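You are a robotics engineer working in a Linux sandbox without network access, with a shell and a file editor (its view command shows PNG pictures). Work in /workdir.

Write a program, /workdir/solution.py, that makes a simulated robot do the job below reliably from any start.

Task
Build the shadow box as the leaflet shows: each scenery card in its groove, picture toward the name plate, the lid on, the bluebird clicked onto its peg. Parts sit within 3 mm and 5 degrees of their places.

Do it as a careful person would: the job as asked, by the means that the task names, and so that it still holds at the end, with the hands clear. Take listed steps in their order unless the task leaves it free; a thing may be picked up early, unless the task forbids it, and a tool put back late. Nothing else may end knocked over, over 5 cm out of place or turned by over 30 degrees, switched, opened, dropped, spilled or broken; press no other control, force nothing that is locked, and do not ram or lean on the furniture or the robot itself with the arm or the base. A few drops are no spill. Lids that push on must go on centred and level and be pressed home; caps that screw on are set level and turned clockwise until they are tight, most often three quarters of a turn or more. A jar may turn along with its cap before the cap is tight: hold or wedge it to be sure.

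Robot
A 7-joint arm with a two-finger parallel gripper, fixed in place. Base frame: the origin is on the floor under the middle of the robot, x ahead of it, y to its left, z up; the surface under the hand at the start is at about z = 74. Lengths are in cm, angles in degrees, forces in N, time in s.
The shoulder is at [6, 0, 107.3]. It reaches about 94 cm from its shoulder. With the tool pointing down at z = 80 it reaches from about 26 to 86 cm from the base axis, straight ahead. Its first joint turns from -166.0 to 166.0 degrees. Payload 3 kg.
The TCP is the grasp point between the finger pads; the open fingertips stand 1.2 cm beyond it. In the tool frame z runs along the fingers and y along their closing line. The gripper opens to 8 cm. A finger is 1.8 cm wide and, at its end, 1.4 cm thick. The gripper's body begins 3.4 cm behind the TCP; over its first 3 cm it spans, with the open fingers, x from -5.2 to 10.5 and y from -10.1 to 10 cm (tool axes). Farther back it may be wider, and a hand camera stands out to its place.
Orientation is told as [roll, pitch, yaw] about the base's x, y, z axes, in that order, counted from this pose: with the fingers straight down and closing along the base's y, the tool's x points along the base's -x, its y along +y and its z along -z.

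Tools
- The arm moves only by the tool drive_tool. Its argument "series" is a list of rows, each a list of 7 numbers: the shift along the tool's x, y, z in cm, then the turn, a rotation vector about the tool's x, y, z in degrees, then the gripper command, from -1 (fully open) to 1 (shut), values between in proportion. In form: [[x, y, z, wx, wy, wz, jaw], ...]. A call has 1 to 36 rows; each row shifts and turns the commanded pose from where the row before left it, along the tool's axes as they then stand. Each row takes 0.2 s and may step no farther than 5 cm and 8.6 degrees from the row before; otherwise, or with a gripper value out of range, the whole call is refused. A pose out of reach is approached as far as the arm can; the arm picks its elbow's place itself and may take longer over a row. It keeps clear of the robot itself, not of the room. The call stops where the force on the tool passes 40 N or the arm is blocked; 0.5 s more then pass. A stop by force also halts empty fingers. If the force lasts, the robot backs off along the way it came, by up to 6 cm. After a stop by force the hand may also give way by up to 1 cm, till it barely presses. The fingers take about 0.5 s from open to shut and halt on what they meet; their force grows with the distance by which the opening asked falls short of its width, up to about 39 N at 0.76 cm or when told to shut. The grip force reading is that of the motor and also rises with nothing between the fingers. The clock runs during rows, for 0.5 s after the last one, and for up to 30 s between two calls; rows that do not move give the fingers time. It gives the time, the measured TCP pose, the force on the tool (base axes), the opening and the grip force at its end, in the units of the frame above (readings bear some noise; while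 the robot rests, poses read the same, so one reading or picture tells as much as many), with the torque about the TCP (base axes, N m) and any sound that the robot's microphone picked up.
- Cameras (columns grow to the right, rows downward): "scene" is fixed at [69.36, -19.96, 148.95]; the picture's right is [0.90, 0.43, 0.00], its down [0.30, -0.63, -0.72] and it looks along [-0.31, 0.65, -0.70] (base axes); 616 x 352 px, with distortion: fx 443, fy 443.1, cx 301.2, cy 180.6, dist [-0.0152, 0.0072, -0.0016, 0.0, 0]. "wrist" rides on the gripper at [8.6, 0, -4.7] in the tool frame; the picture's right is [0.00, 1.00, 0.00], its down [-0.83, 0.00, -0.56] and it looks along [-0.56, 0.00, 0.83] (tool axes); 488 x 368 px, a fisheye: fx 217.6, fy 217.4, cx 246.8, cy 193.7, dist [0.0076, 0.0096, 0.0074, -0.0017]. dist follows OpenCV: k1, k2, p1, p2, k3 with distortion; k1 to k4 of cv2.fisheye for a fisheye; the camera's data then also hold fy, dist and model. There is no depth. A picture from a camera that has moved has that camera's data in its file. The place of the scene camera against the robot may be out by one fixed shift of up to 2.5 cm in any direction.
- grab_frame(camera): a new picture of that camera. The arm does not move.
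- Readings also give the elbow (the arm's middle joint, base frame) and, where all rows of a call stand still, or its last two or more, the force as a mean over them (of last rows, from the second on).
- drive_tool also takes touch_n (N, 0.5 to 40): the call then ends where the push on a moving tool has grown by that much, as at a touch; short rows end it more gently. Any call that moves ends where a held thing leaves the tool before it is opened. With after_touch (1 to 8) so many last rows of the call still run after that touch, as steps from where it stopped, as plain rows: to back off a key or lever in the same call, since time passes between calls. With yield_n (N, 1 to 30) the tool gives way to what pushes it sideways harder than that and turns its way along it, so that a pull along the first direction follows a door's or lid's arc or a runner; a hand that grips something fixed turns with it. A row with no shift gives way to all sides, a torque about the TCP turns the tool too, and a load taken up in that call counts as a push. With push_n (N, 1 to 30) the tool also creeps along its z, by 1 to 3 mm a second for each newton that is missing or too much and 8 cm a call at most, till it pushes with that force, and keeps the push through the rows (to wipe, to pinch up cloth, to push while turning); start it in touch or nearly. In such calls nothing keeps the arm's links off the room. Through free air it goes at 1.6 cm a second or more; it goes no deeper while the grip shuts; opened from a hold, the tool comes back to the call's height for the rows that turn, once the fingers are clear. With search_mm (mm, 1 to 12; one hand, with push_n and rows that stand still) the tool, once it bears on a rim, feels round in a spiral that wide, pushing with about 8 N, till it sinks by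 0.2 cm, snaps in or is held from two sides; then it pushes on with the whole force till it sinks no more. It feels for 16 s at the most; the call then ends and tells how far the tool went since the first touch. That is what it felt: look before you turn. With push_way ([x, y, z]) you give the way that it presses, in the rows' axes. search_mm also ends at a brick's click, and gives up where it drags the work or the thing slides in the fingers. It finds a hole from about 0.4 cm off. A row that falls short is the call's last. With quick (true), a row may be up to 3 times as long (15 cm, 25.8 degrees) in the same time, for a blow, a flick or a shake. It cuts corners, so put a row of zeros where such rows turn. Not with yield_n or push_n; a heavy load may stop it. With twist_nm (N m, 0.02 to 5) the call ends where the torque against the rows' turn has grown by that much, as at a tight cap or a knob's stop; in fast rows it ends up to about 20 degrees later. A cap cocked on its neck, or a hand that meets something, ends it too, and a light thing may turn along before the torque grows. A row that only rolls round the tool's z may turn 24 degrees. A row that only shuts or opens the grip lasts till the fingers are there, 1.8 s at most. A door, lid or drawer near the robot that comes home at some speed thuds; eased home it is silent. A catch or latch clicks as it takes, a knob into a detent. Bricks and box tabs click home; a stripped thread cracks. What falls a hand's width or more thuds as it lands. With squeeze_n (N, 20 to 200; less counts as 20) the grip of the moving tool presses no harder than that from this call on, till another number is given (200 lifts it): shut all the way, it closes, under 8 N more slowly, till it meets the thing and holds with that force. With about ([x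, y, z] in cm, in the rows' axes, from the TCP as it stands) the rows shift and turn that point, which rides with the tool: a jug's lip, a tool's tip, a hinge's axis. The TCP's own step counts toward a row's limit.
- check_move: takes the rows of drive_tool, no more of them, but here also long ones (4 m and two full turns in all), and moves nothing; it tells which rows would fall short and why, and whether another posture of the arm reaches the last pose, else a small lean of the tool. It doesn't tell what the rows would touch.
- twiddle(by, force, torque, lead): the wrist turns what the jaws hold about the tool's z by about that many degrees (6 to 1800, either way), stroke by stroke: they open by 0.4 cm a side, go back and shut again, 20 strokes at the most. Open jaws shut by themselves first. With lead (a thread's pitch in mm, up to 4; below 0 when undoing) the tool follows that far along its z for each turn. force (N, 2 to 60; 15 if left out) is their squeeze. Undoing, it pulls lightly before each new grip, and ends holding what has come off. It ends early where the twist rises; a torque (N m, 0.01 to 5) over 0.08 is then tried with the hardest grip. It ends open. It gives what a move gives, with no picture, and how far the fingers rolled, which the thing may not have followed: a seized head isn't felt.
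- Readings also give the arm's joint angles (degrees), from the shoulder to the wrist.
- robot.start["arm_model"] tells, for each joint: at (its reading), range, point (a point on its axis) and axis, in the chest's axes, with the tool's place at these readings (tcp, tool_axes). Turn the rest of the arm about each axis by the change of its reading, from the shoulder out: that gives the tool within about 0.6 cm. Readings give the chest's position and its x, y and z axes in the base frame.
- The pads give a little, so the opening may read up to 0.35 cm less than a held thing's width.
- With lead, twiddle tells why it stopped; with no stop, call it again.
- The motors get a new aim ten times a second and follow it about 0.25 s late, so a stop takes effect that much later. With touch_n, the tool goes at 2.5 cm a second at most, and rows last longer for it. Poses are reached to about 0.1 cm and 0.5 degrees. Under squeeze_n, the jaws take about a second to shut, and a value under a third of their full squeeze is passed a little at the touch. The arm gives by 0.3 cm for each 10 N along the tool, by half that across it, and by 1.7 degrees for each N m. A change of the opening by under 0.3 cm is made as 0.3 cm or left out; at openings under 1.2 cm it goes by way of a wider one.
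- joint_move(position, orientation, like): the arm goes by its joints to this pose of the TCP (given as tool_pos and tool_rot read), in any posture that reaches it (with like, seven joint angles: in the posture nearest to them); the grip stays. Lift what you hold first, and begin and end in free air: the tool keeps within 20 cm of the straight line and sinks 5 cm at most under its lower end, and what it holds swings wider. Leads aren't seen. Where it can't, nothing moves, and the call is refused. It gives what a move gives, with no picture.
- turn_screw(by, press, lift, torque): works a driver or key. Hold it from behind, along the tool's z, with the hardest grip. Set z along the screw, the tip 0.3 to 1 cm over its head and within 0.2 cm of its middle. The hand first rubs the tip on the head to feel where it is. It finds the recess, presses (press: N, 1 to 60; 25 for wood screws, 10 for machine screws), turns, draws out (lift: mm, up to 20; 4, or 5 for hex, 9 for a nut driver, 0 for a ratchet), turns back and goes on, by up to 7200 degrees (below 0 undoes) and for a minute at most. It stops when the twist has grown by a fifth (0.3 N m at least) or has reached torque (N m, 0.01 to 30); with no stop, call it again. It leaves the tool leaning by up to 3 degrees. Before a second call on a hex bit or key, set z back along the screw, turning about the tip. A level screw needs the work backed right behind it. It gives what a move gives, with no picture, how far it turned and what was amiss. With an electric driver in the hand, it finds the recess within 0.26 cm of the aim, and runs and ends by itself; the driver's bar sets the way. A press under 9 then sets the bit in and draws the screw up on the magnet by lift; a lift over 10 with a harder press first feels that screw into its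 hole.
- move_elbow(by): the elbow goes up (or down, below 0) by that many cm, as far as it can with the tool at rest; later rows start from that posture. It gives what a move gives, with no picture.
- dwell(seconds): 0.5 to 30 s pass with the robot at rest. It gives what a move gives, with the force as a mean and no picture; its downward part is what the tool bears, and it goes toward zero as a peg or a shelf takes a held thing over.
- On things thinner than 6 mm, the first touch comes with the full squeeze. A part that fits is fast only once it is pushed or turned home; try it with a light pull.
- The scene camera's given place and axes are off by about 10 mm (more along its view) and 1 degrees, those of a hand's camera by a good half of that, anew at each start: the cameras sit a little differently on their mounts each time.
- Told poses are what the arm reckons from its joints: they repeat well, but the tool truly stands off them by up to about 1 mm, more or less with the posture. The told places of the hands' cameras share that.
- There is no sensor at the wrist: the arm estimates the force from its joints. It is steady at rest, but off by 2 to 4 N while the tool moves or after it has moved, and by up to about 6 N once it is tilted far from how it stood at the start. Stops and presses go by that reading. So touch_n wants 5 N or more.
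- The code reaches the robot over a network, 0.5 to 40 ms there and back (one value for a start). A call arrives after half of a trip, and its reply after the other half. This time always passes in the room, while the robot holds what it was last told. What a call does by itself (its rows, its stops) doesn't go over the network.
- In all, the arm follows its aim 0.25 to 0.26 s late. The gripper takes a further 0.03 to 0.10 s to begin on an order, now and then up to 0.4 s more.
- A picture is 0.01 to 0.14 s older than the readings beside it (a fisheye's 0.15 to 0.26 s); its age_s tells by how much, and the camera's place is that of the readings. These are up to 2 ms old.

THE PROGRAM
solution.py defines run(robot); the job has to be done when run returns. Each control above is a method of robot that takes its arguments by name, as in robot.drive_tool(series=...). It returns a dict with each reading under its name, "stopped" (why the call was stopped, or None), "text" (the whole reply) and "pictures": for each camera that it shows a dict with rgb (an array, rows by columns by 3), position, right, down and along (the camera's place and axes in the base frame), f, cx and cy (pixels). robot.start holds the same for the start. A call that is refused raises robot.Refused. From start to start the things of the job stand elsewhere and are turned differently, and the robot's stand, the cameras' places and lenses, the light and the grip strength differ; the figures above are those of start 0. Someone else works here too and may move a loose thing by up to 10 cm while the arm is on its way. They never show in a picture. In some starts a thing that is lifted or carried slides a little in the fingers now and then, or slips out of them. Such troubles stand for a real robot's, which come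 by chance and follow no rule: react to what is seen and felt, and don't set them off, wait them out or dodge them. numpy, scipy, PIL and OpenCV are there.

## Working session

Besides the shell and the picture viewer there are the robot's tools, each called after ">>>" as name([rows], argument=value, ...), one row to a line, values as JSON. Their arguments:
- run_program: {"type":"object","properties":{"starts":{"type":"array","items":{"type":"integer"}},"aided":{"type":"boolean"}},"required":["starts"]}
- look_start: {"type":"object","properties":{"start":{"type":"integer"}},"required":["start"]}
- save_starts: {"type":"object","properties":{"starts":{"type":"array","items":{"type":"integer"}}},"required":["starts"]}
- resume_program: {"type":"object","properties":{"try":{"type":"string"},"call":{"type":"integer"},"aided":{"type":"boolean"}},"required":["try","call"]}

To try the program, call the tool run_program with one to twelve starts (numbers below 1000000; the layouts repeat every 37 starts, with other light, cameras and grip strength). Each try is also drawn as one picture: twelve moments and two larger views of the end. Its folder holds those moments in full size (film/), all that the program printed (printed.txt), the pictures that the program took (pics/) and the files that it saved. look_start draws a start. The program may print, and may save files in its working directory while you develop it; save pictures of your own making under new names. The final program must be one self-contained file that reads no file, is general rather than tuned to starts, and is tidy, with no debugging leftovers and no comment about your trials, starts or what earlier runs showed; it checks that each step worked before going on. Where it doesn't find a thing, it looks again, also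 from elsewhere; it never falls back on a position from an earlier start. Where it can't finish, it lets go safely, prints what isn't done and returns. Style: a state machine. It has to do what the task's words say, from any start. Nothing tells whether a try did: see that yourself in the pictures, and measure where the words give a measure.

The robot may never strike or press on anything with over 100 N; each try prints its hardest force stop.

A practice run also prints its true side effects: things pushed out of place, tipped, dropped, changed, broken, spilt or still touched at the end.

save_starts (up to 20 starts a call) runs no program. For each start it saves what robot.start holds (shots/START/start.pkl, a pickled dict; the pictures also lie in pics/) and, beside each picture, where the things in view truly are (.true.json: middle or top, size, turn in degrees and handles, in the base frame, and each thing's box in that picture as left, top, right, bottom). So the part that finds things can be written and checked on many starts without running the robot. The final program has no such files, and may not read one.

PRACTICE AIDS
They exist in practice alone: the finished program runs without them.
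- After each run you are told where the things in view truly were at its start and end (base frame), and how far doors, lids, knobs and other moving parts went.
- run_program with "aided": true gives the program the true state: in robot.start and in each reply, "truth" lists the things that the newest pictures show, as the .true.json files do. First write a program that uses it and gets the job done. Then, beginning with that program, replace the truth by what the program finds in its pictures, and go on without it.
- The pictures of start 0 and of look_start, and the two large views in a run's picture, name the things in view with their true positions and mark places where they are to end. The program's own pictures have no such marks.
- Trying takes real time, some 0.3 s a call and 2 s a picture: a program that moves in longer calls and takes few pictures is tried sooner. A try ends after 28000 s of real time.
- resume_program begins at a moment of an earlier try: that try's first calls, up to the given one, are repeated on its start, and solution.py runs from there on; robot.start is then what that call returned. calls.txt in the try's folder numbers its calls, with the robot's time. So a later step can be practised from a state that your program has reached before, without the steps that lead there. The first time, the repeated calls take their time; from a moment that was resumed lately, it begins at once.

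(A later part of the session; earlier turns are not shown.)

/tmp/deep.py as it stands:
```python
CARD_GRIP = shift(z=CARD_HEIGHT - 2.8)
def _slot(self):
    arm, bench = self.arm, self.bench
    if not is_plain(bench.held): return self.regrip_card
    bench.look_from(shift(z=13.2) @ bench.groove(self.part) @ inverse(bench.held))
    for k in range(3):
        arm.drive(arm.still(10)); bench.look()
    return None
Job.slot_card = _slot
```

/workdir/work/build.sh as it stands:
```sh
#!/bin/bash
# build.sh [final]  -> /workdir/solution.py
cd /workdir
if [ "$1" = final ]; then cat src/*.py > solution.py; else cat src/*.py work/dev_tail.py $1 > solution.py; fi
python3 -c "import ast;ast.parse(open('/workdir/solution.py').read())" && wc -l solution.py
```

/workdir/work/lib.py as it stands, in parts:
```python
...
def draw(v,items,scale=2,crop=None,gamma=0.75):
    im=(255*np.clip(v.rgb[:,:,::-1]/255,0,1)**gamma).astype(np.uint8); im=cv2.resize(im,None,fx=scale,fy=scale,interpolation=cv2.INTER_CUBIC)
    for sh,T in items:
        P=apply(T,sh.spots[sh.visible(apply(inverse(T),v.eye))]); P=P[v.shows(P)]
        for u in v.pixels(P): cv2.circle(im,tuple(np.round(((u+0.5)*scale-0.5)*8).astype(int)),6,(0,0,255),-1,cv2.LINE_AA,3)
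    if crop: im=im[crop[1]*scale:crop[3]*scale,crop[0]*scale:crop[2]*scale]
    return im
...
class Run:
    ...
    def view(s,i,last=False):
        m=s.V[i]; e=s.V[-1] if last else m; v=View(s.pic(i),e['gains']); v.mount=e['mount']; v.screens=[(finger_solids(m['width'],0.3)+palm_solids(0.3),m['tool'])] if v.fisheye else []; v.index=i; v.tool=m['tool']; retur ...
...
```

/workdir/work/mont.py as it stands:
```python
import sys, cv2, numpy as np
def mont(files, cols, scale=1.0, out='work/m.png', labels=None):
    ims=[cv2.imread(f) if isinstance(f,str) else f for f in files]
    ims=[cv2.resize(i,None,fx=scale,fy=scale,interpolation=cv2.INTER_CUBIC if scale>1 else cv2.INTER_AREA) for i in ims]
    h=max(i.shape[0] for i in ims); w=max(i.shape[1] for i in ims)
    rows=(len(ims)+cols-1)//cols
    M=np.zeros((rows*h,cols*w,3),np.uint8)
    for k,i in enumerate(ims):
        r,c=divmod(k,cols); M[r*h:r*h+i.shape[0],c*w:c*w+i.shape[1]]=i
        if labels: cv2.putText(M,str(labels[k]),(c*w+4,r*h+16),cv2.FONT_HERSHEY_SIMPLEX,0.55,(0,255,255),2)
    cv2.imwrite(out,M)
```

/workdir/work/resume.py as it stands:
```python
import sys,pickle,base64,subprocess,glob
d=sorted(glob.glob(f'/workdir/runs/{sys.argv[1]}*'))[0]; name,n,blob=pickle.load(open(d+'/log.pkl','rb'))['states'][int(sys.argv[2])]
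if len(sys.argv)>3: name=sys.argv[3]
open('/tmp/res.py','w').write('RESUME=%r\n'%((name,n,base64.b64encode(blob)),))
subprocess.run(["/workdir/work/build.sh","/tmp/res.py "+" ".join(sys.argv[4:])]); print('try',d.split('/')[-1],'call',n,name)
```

View /workdir/work/a.png

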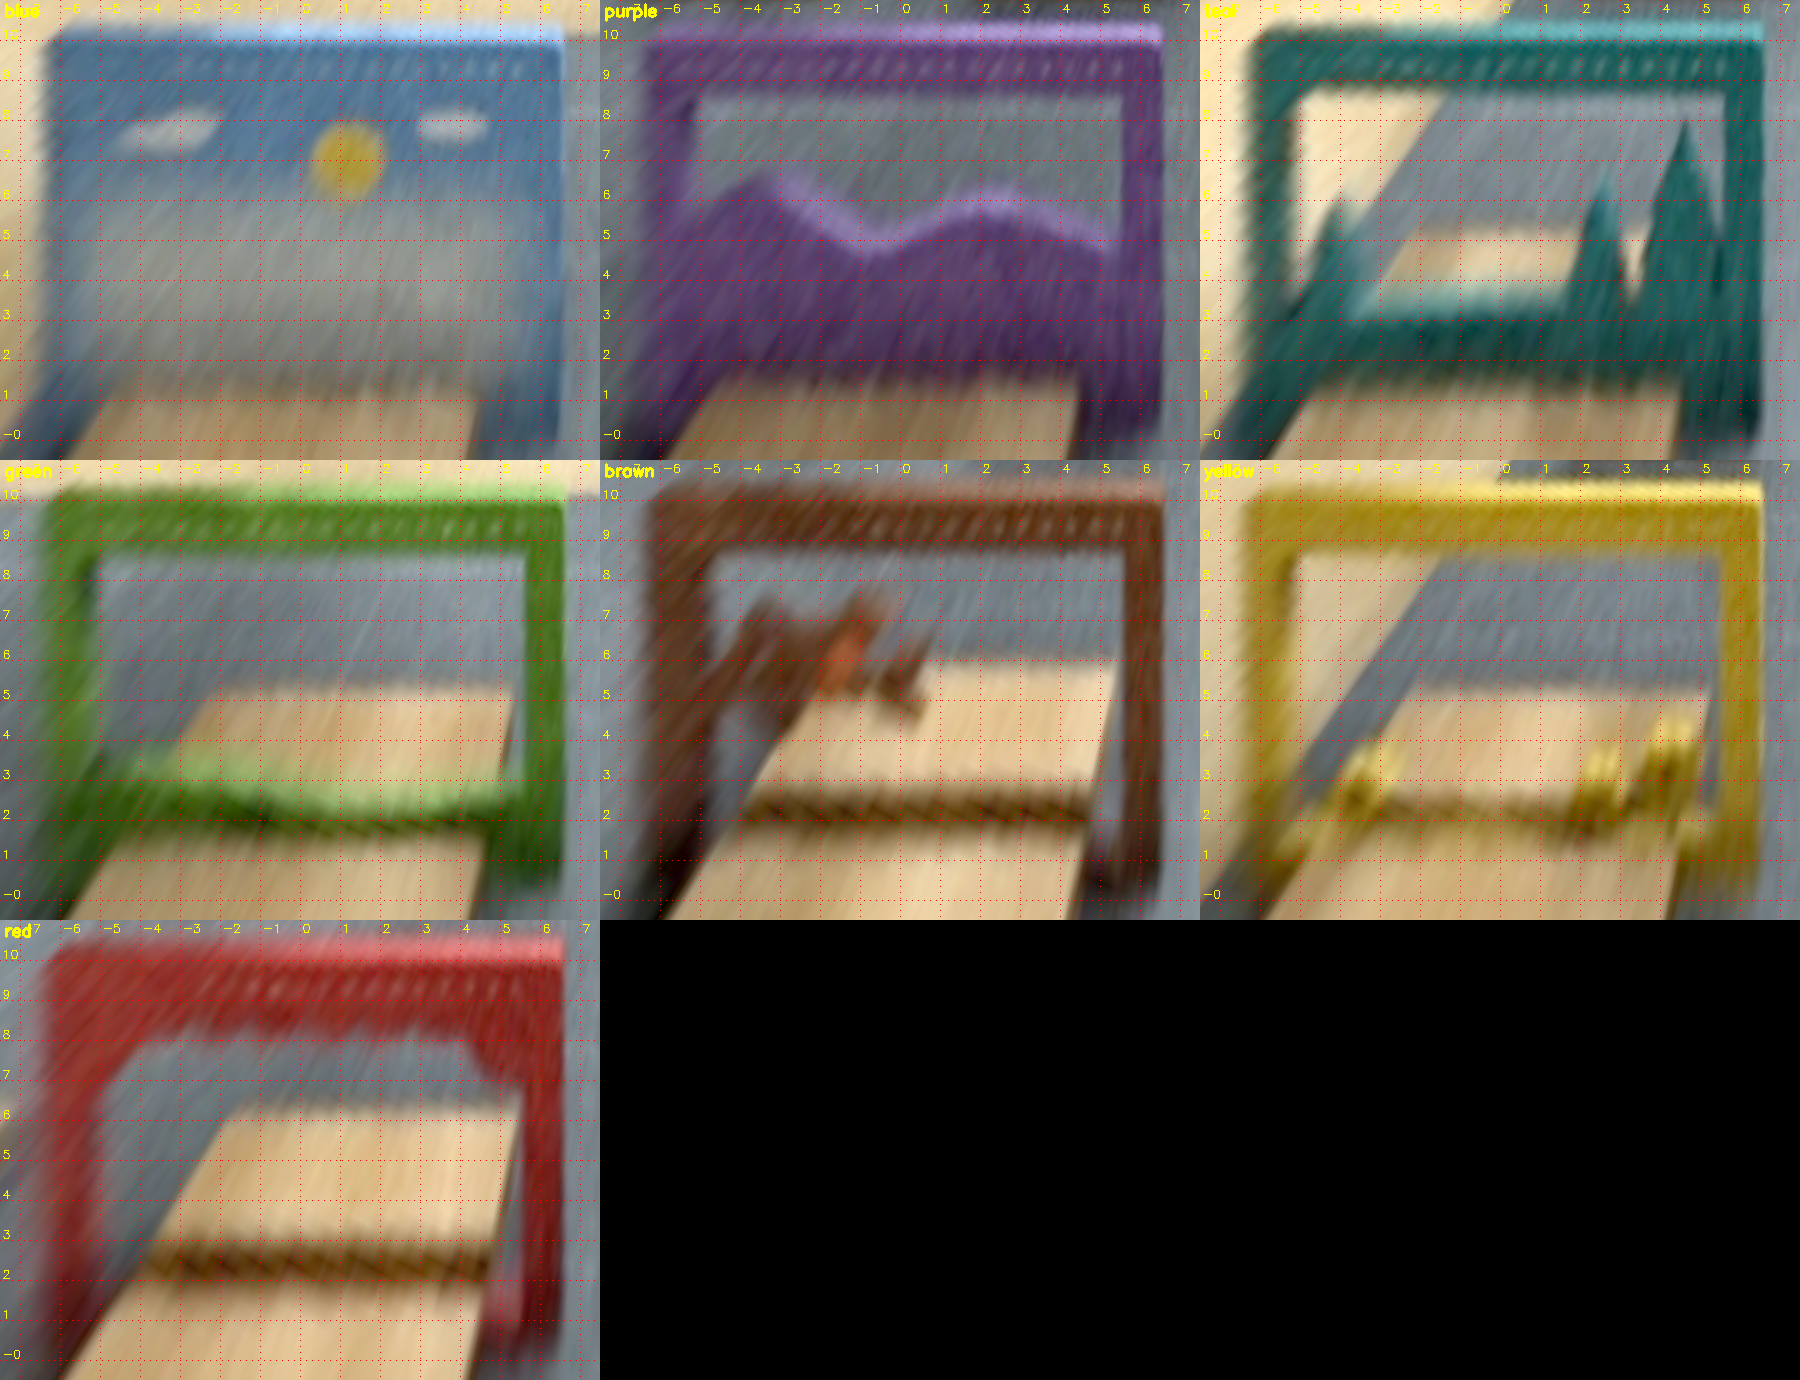

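```bash
cd /workdir
sed -i 's/CARD_HEIGHT - 2.8/CARD_HEIGHT - 1.1/' /tmp/deep.py; cd work; python3 resume.py 014_start9 20 regrip_card /tmp/deep.py
```

```text
1720 solution.py
try 014_start9 call 131 regrip_card
```

>>> resume_program(try="014_start9", call=131, aided=true)

```text
start 9: the program ran to its end; ended at 235 s after 15 calls; force stops 0; side effects: scene daisies is still touched; picture: runs/017_start9/film.png
truly, at the start (base frame, cm): shadow box frame middle [28.1, 52.7, 80.7], turned -45.0 degrees; blue scenery card middle [10.9, 84.2, 79.9], turned -45.0 degrees; purple scenery card middle [12.2, 63.0, 79.9], turned -45.0 degrees; teal scenery card middle [0.9, 74.3, 79.9], turned -45.0 degrees; green scenery card middle [22.1, 72.8, 79.9], turned -45.0 degrees; brown scenery card middle [7.1, 57.9, 79.9], turned -45.0 degrees; yellow scenery card middle [5.9, 79.3, 79.9], turned -45.0 degrees; red scenery card middle [17.0, 67.8, 79.9], turned -45.0 degrees; shadow box lid middle [43.9, 38.8, 77.1], turned -45.0 degrees; wooden bluebird middle [28.2, 28.9, 75.6], turned -73.0 degrees; shadow box project board middle [27.7, 52.3, 75.2], turned -45.0 degrees; shadow box leaflet middle [54.9, 67.7, 87.3], turned -50.0 degrees
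truly, at the end (base frame, cm): shadow box frame middle [28.2, 52.7, 80.7], turned -45.0 degrees; blue scenery card middle [34.0, 58.4, 81.5], turned -45.0 degrees; purple scenery card middle [32.2, 56.7, 81.5], turned -45.0 degrees; teal scenery card middle [30.6, 55.0, 81.5], turned -45.0 degrees; green scenery card middle [28.9, 53.3, 81.5], turned -45.0 degrees; brown scenery card middle [27.1, 51.6, 81.5], turned -45.0 degrees; yellow scenery card middle [25.2, 50.0, 94.8], turned -45.0 degrees; red scenery card middle [17.0, 67.7, 79.9], turned -45.0 degrees; shadow box lid middle [43.9, 38.8, 77.1], turned -45.0 degrees; wooden bluebird middle [28.1, 28.9, 75.6], turned -72.0 degrees; shadow box project board middle [27.7, 52.3, 75.2], turned -45.0 degrees; shadow box leaflet middle [54.9, 67.7, 87.3], turned -50.0 degrees
Not done: yellow, red, lid, bird
SETBACKS [] heard []
cpu 0 s, calls 146, views 4
```

```bash
cd /workdir; head -14 runs/017_start9/trace.txt | cut -c1-230
```

```text
== [0] regrip_card yellow @131
#132 check_move manages<can_go<suits every row is in reach
#133 214s regrip_card<<lambda> 14r  p[-1.59, 65.37, 87.24] r[0.1, -12.2, 134.3] F[-0.7, -1.2, 0.4] w0.19 q7 -34.9  
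#134 217s feel<regrip_card<<lambda> 15r {'touch_n': 8.0} p[-1.58, 65.44, 84.32] r[0.1, -12.2, 134.3] F[-1.0, -1.9, 2.5] w0.19 q7 -34.2 stopped in row 13: the force on the tool changed by as much as was asked; the commanded po 
#135 218s feel<regrip_card<<lambda> 6r {'touch_n': 8.0} p[-1.55, 65.47, 84.32] r[0.1, -12.2, 134.3] F[-0.8, -1.9, 0.8] w0.19 q7 -34.3 stopped in row 3: the force on the tool changed by as much as was asked; the commanded pos 
#136 220s grip<let_go<regrip_card 5r  p[-1.55, 65.47, 84.32] r[0.1, -12.2, 134.3] F[-0.8, -1.8, 0.6] w1.2 q7 -34.2  
#137 222s regrip_card<<lambda> 7r  p[-4.38, 68.26, 83.68] r[0.1, 0.1, 134.5] F[0.6, -1.7, -0.6] w1.2 q7 -26.6  
#138 223s grip<shut_on<regrip_card 5r  p[-4.37, 68.26, 83.69] r[0.1, 0.0, 134.5] F[0.3, -2.2, -0.5] w0.19 q7 -26.6  
#139 227s  17r  p[25.21, 49.92, 98.59] r[-0.1, 0.0, 134.9] F[-0.7, -0.5, -0.1] w0.19 q7 -64.9  
#141 230s  10r  p[25.2, 49.93, 98.59] r[-0.1, 0.0, 134.9] F[-0.7, -0.5, -0.1] w0.19 q7 -64.9  
#143 232s  10r  p[25.2, 49.93, 98.59] r[-0.1, 0.0, 134.9] F[-0.7, -0.5, 0.0] w0.19 q7 -64.9  
#145 235s  10r  p[25.2, 49.93, 98.59] r[-0.1, 0.0, 134.9] F[-0.7, -0.5, 0.0] w0.19 q7 -64.9  
Not done: yellow, red, lid, bird
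```

```bash
cd /workdir/work; sed -i 's/CARD_HEIGHT - 1.1/CARD_HEIGHT - 0.6/' /tmp/deep.py; python3 resume.py 014_start9 20 regrip_card /tmp/deep.py
```

```text
1720 solution.py
try 014_start9 call 131 regrip_card
```

>>> resume_program(try="014_start9", call=131, aided=true)

```text
start 9: the program ran to its end; ended at 235 s after 15 calls; force stops 0; side effects: scene daisies is still touched; picture: runs/018_start9/film.png
truly, at the start (base frame, cm): shadow box frame middle [28.1, 52.7, 80.7], turned -45.0 degrees; blue scenery card middle [10.9, 84.2, 79.9], turned -45.0 degrees; purple scenery card middle [12.2, 63.0, 79.9], turned -45.0 degrees; teal scenery card middle [0.9, 74.3, 79.9], turned -45.0 degrees; green scenery card middle [22.1, 72.8, 79.9], turned -45.0 degrees; brown scenery card middle [7.1, 57.9, 79.9], turned -45.0 degrees; yellow scenery card middle [5.9, 79.3, 79.9], turned -45.0 degrees; red scenery card middle [17.0, 67.8, 79.9], turned -45.0 degrees; shadow box lid middle [43.9, 38.8, 77.1], turned -45.0 degrees; wooden bluebird middle [28.2, 28.9, 75.6], turned -73.0 degrees; shadow box project board middle [27.7, 52.3, 75.2], turned -45.0 degrees; shadow box leaflet middle [54.9, 67.7, 87.3], turned -50.0 degrees
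truly, at the end (base frame, cm): shadow box frame middle [28.2, 52.7, 80.7], turned -45.0 degrees; blue scenery card middle [34.0, 58.4, 81.5], turned -45.0 degrees; purple scenery card middle [32.2, 56.7, 81.5], turned -45.0 degrees; teal scenery card middle [30.6, 55.0, 81.5], turned -45.0 degrees; green scenery card middle [28.9, 53.3, 81.5], turned -45.0 degrees; brown scenery card middle [27.1, 51.6, 81.5], turned -45.0 degrees; yellow scenery card middle [25.3, 49.9, 94.8], turned -45.0 degrees; red scenery card middle [17.0, 67.7, 79.9], turned -45.0 degrees; shadow box lid middle [43.9, 38.8, 77.1], turned -45.0 degrees; wooden bluebird middle [28.1, 28.9, 75.6], turned -72.0 degrees; shadow box project board middle [27.7, 52.3, 75.2], turned -45.0 degrees; shadow box leaflet middle [54.9, 67.7, 87.3], turned -50.0 degrees
Not done: yellow, red, lid, bird
SETBACKS [] heard []
cpu 0 s, calls 146, views 4
```

```bash
cd /workdir; head -14 runs/018_start9/trace.txt | cut -c1-230
```

```text
== [0] regrip_card yellow @131
#132 check_move manages<can_go<suits every row is in reach
#133 214s regrip_card<<lambda> 14r  p[-1.59, 65.39, 87.31] r[0.1, -12.1, 134.2] F[-0.9, -1.4, -0.3] w0.19 q7 -34.7  
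#134 217s feel<regrip_card<<lambda> 15r {'touch_n': 8.0} p[-1.55, 65.43, 84.32] r[0.1, -12.1, 134.7] F[-0.7, -2.1, 1.9] w0.19 q7 -34.5 stopped in row 13: the force on the tool changed by as much as was asked; the commanded po 
#135 218s feel<regrip_card<<lambda> 6r {'touch_n': 8.0} p[-1.51, 65.47, 84.31] r[0.0, -12.2, 134.5] F[0.2, -1.6, 1.1] w0.19 q7 -34.2 stopped in row 3: the force on the tool changed by as much as was asked; the commanded pos 
#136 220s grip<let_go<regrip_card 5r  p[-1.59, 65.42, 84.31] r[0.0, -12.2, 134.4] F[0.1, -1.7, 1.1] w1.2 q7 -34.1  
#137 222s regrip_card<<lambda> 7r  p[-4.33, 68.37, 84.2] r[0.2, 0.0, 134.4] F[0.6, -1.9, -0.7] w1.2 q7 -26.7  
#138 223s grip<shut_on<regrip_card 5r  p[-4.32, 68.38, 84.21] r[0.2, 0.0, 134.4] F[0.6, -1.8, -0.6] w0.19 q7 -26.7  
#139 227s  17r  p[25.26, 49.94, 99.07] r[-0.4, 0.2, 134.9] F[-1.2, 0.2, -0.9] w0.19 q7 -64.7  
#141 230s  10r  p[25.24, 49.95, 99.07] r[-0.4, 0.2, 134.9] F[-1.1, 0.1, -0.9] w0.19 q7 -64.7  
#143 232s  10r  p[25.24, 49.95, 99.07] r[-0.4, 0.2, 134.9] F[-1.2, 0.1, -0.9] w0.19 q7 -64.7  
#145 235s  10r  p[25.24, 49.95, 99.07] r[-0.4, 0.2, 134.9] F[-1.2, 0.2, -0.9] w0.19 q7 -64.7  
Not done: yellow, red, lid, bird
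```

```bash
cd /workdir
head -12 runs/014_start6/trace.txt | cut -c1-230; head -12 runs/014_start7/trace.txt | cut -c1-230;  sed -n '/set_down_bird bird/,$p' runs/014_start0/trace.txt | cut -c1-230 | head -30; cd work; cat > t25.py <<'E'
from lib import *
a=Run('014_start6'); b=Run('014_start7'); c=Run('014_start0'); n=len(c.V)
mont([draw(a.view(i),[],1) for i in range(3)]+[draw(b.view(i),[],1) for i in range(3)]+[draw(c.view(i),[],1) for i in range(n-3,n)],3,1.1,'/workdir/work/a.png',['6']*3+['7']*3+['0']*3)
E
python3 t25.py
```

```text
== [0] survey blue @0
#1 3s overview<survey 7r  p[55.65, 23.1, 105.83] r[0.0, 0.1, 25.0] F[0.5, -0.6, -0.6] w7.99 q7 -0.1  
#3 5s overview<survey 9r  p[56.5, -0.95, 105.89] r[0.0, 0.0, -1.0] F[0.8, 0.0, -0.7] w7.99 q7 1.5  
#5 7s overview<survey 9r  p[58.24, -25.09, 105.78] r[0.1, -0.4, -25.9] F[0.9, -0.4, -0.3] w7.99 q7 -2.4  
  fit BOARD v[0, 1, 2] find_board<survey at [64.17 -2.   74.9 ] yaw 87.81 lean 0.00 moved [ 0.51 -0.14 -0.    0.   -0.    0.81] score 0.20 n 1711
  fit BOARD v[0, 1, 2] find_board<survey at [64.26 -2.02 74.89] yaw -91.24 lean 0.00 moved [-0.5   0.24 -0.01 -0.   -0.    1.76] score 0.31 n 1696
  fit FRAME v[0, 1, 2] fit_frame<search_frame<survey at [53.19 21.8  75.43] yaw -0.07 lean 1.84 moved [ 0.1  -0.01 -0.   -0.34 -0.57  0.04] score 0.22 n 3204
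  fit FRAME v[0, 1, 2] fit_frame<search_frame<survey at [53.05 17.27 75.69] yaw -0.10 lean 1.13 moved [ 0.03  0.04  0.06  0.4  -0.16  0.04] score 0.22 n 3506
  fit FRAME v[0, 1, 2] fit_frame<search_frame<survey at [53.24 21.61 75.59] yaw -0.65 lean 1.78 moved [ 0.13  0.01  0.08 -0.07 -0.62 -0.26] score 0.20 n 3224
  fit FRAME v[0, 1, 2] fit_frame<search_frame<survey at [55.2  15.89 74.68] yaw -1.49 lean 1.25 moved [-0.08 -0.03 -0.03 -0.38  0.42 -0.  ] score 0.24 n 3157
!! SETBACK survey blue the frame is not in sight
survey: the frame is not in sight
== [0] survey blue @0
#1 4s overview<survey 15r  p[24.22, 57.58, 105.79] r[0.2, -0.1, 72.4] F[0.3, 0.3, -0.3] w8.0 q7 1.5  
#3 7s overview<survey 9r  p[40.07, 39.17, 105.89] r[-0.1, -0.1, 48.9] F[-0.2, 1.3, 0.0] w8.0 q7 0.1  
#5 9s overview<survey 9r  p[56.38, 21.49, 105.94] r[-0.1, -0.2, 23.4] F[-0.5, 1.8, 0.9] w8.0 q7 -0.3  
  fit BOARD v[0, 1, 2] find_board<survey at [43.13 42.36 74.9 ] yaw 135.06 lean 0.00 moved [-0.19  0.01  0.   -0.   -0.    0.06] score 0.22 n 1631
  fit BOARD v[0, 1, 2] find_board<survey at [42.9  42.15 74.89] yaw -44.34 lean 0.00 moved [ 0.18 -0.32 -0.01 -0.   -0.    0.66] score 0.31 n 1685
  fit FRAME v[0, 1, 2] fit_frame<search_frame<survey at [28.24 58.16 75.58] yaw 45.15 lean 1.31 moved [-0.13 -0.01  0.13 -0.27  0.55 -0.06] score 0.27 n 3275
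  fit FRAME v[0, 1, 2] fit_frame<search_frame<survey at [28.24 58.16 75.58] yaw 45.15 lean 1.31 moved [-0.13 -0.01  0.13 -0.27  0.55 -0.06] score 0.27 n 3275
  fit FRAME v[0, 1, 2] fit_frame<search_frame<survey at [23.26 63.63 75.14] yaw 46.25 lean 1.17 moved [ 0.06  0.08 -0.11  0.33  0.28 -0.16] score 0.29 n 2921
  fit FRAME v[0, 1, 2] fit_frame<search_frame<survey at [21.94 66.18 73.79] yaw 47.07 lean 0.63 moved [-0.05  0.02 -0.11  0.14  0.26  0.41] score 0.26 n 3010
!! SETBACK survey blue the frame is not in sight
survey: the frame is not in sight
== [26] set_down_bird bird @185
  fit BIRD v[55] refit_load<set_down_bird at [43.22 13.7  80.25] yaw 47.38 lean 101.80 moved [ 0.05  0.14 -0.    1.13 -0.14  0.28] score 0.74 n 240
#187 check_move manages<can_go<suits every row is in reach
#188 291s set_down_bird 24r  p[62.46, 10.78, 81.11] r[2.2, 58.0, 99.8] F[-3.2, -1.5, -1.5] w4.72 q7 -37.7  
#189 294s feel<set_down_bird 10r {'touch_n': 8.0} p[62.39, 10.79, 78.16] r[2.2, 58.0, 99.7] F[-2.3, -1.8, -2.2] w4.72 q7 -36.0  
#190 296s grip<let_go<set_down_bird 5r  p[62.39, 10.79, 78.16] r[2.2, 58.0, 99.7] F[-2.1, -1.7, -2.1] w7.54 q7 -36.0  
#191 297s rise<set_down_bird 7r  p[62.39, 10.78, 83.16] r[2.2, 58.0, 99.8] F[-3.4, -1.2, -2.6] w7.54 q7 -38.8  
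== [27] find_bird bird @191
#192 301s look_at_bird<search_bird<find_bird 14r  p[61.53, 15.14, 92.24] r[0.0, 15.2, 100.1] F[-1.3, 0.5, 0.0] w8.0 q7 -68.3  
#194 304s look_at_bird<search_bird<find_bird 12r  p[59.78, 6.19, 92.3] r[0.1, -21.3, 55.1] F[-0.5, -0.4, 2.1] w8.0 q7 -82.6  
  fit BIRD v[56, 57] fit_bird<look_at_bird<search_bird at [62.3  10.63 74.9 ] yaw 14.67 lean 1.31 moved [-0.    0.01  0.01  0.18 -0.21 -0.  ] score 0.85 n 574
  fit BIRD v[56, 57] fit_bird<look_at_bird<search_bird at [62.3  10.63 74.9 ] yaw 14.68 lean 1.32 moved [-0.    0.01  0.    0.12 -0.18 -0.04] score 0.84 n 574
  fit BIRD v[56, 57] fit_bird<look_at_bird<search_bird at [62.3  10.63 74.9 ] yaw 14.67 lean 1.33 moved [ 0.01  0.01 -0.01 -0.01 -0.27 -0.24] score 0.83 n 574
  fit BIRD v[56, 57] fit_bird<look_at_bird<search_bird at [62.3  10.63 74.9 ] yaw 14.68 lean 1.31 moved [-0.    0.    0.    0.07 -0.22  0.06] score 0.84 n 574
== [28] pick_bird bird @195
#196 309s pick_bird 15r  p[62.28, 10.67, 82.44] r[0.2, 0.0, 14.7] F[-1.7, 0.5, -0.6] w8.0 q7 -9.5  
  fit BIRD v[58] pick_bird at [62.48 10.41 74.9 ] yaw 13.95 lean 0.00 moved [ 0.12 -0.26  0.    0.   -0.   -0.71] score 0.07 n 189
!! SETBACK pick_bird bird the bird is not where it was
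bird: the bird is not where it was
== [29] recover bird @197
#198 311s rise<recover 6r  p[62.26, 10.62, 86.52] r[0.2, -0.1, 14.7] F[-0.1, 0.0, 0.4] w8.0 q7 -8.5  
#199 313s recover 8r  p[62.35, 10.68, 87.42] r[0.2, 0.0, 14.8] F[-0.6, 0.1, 0.6] w8.0 q7 -8.0  
Traceback (most recent call last):
  File "solution.py", line 1701, in run
    job.run()
    ~~~~~~~^^
  File "solution.py", line 1171, in run
    state = state()
  File "solution.py", line 1683, in _state
    try: return f(self)
```

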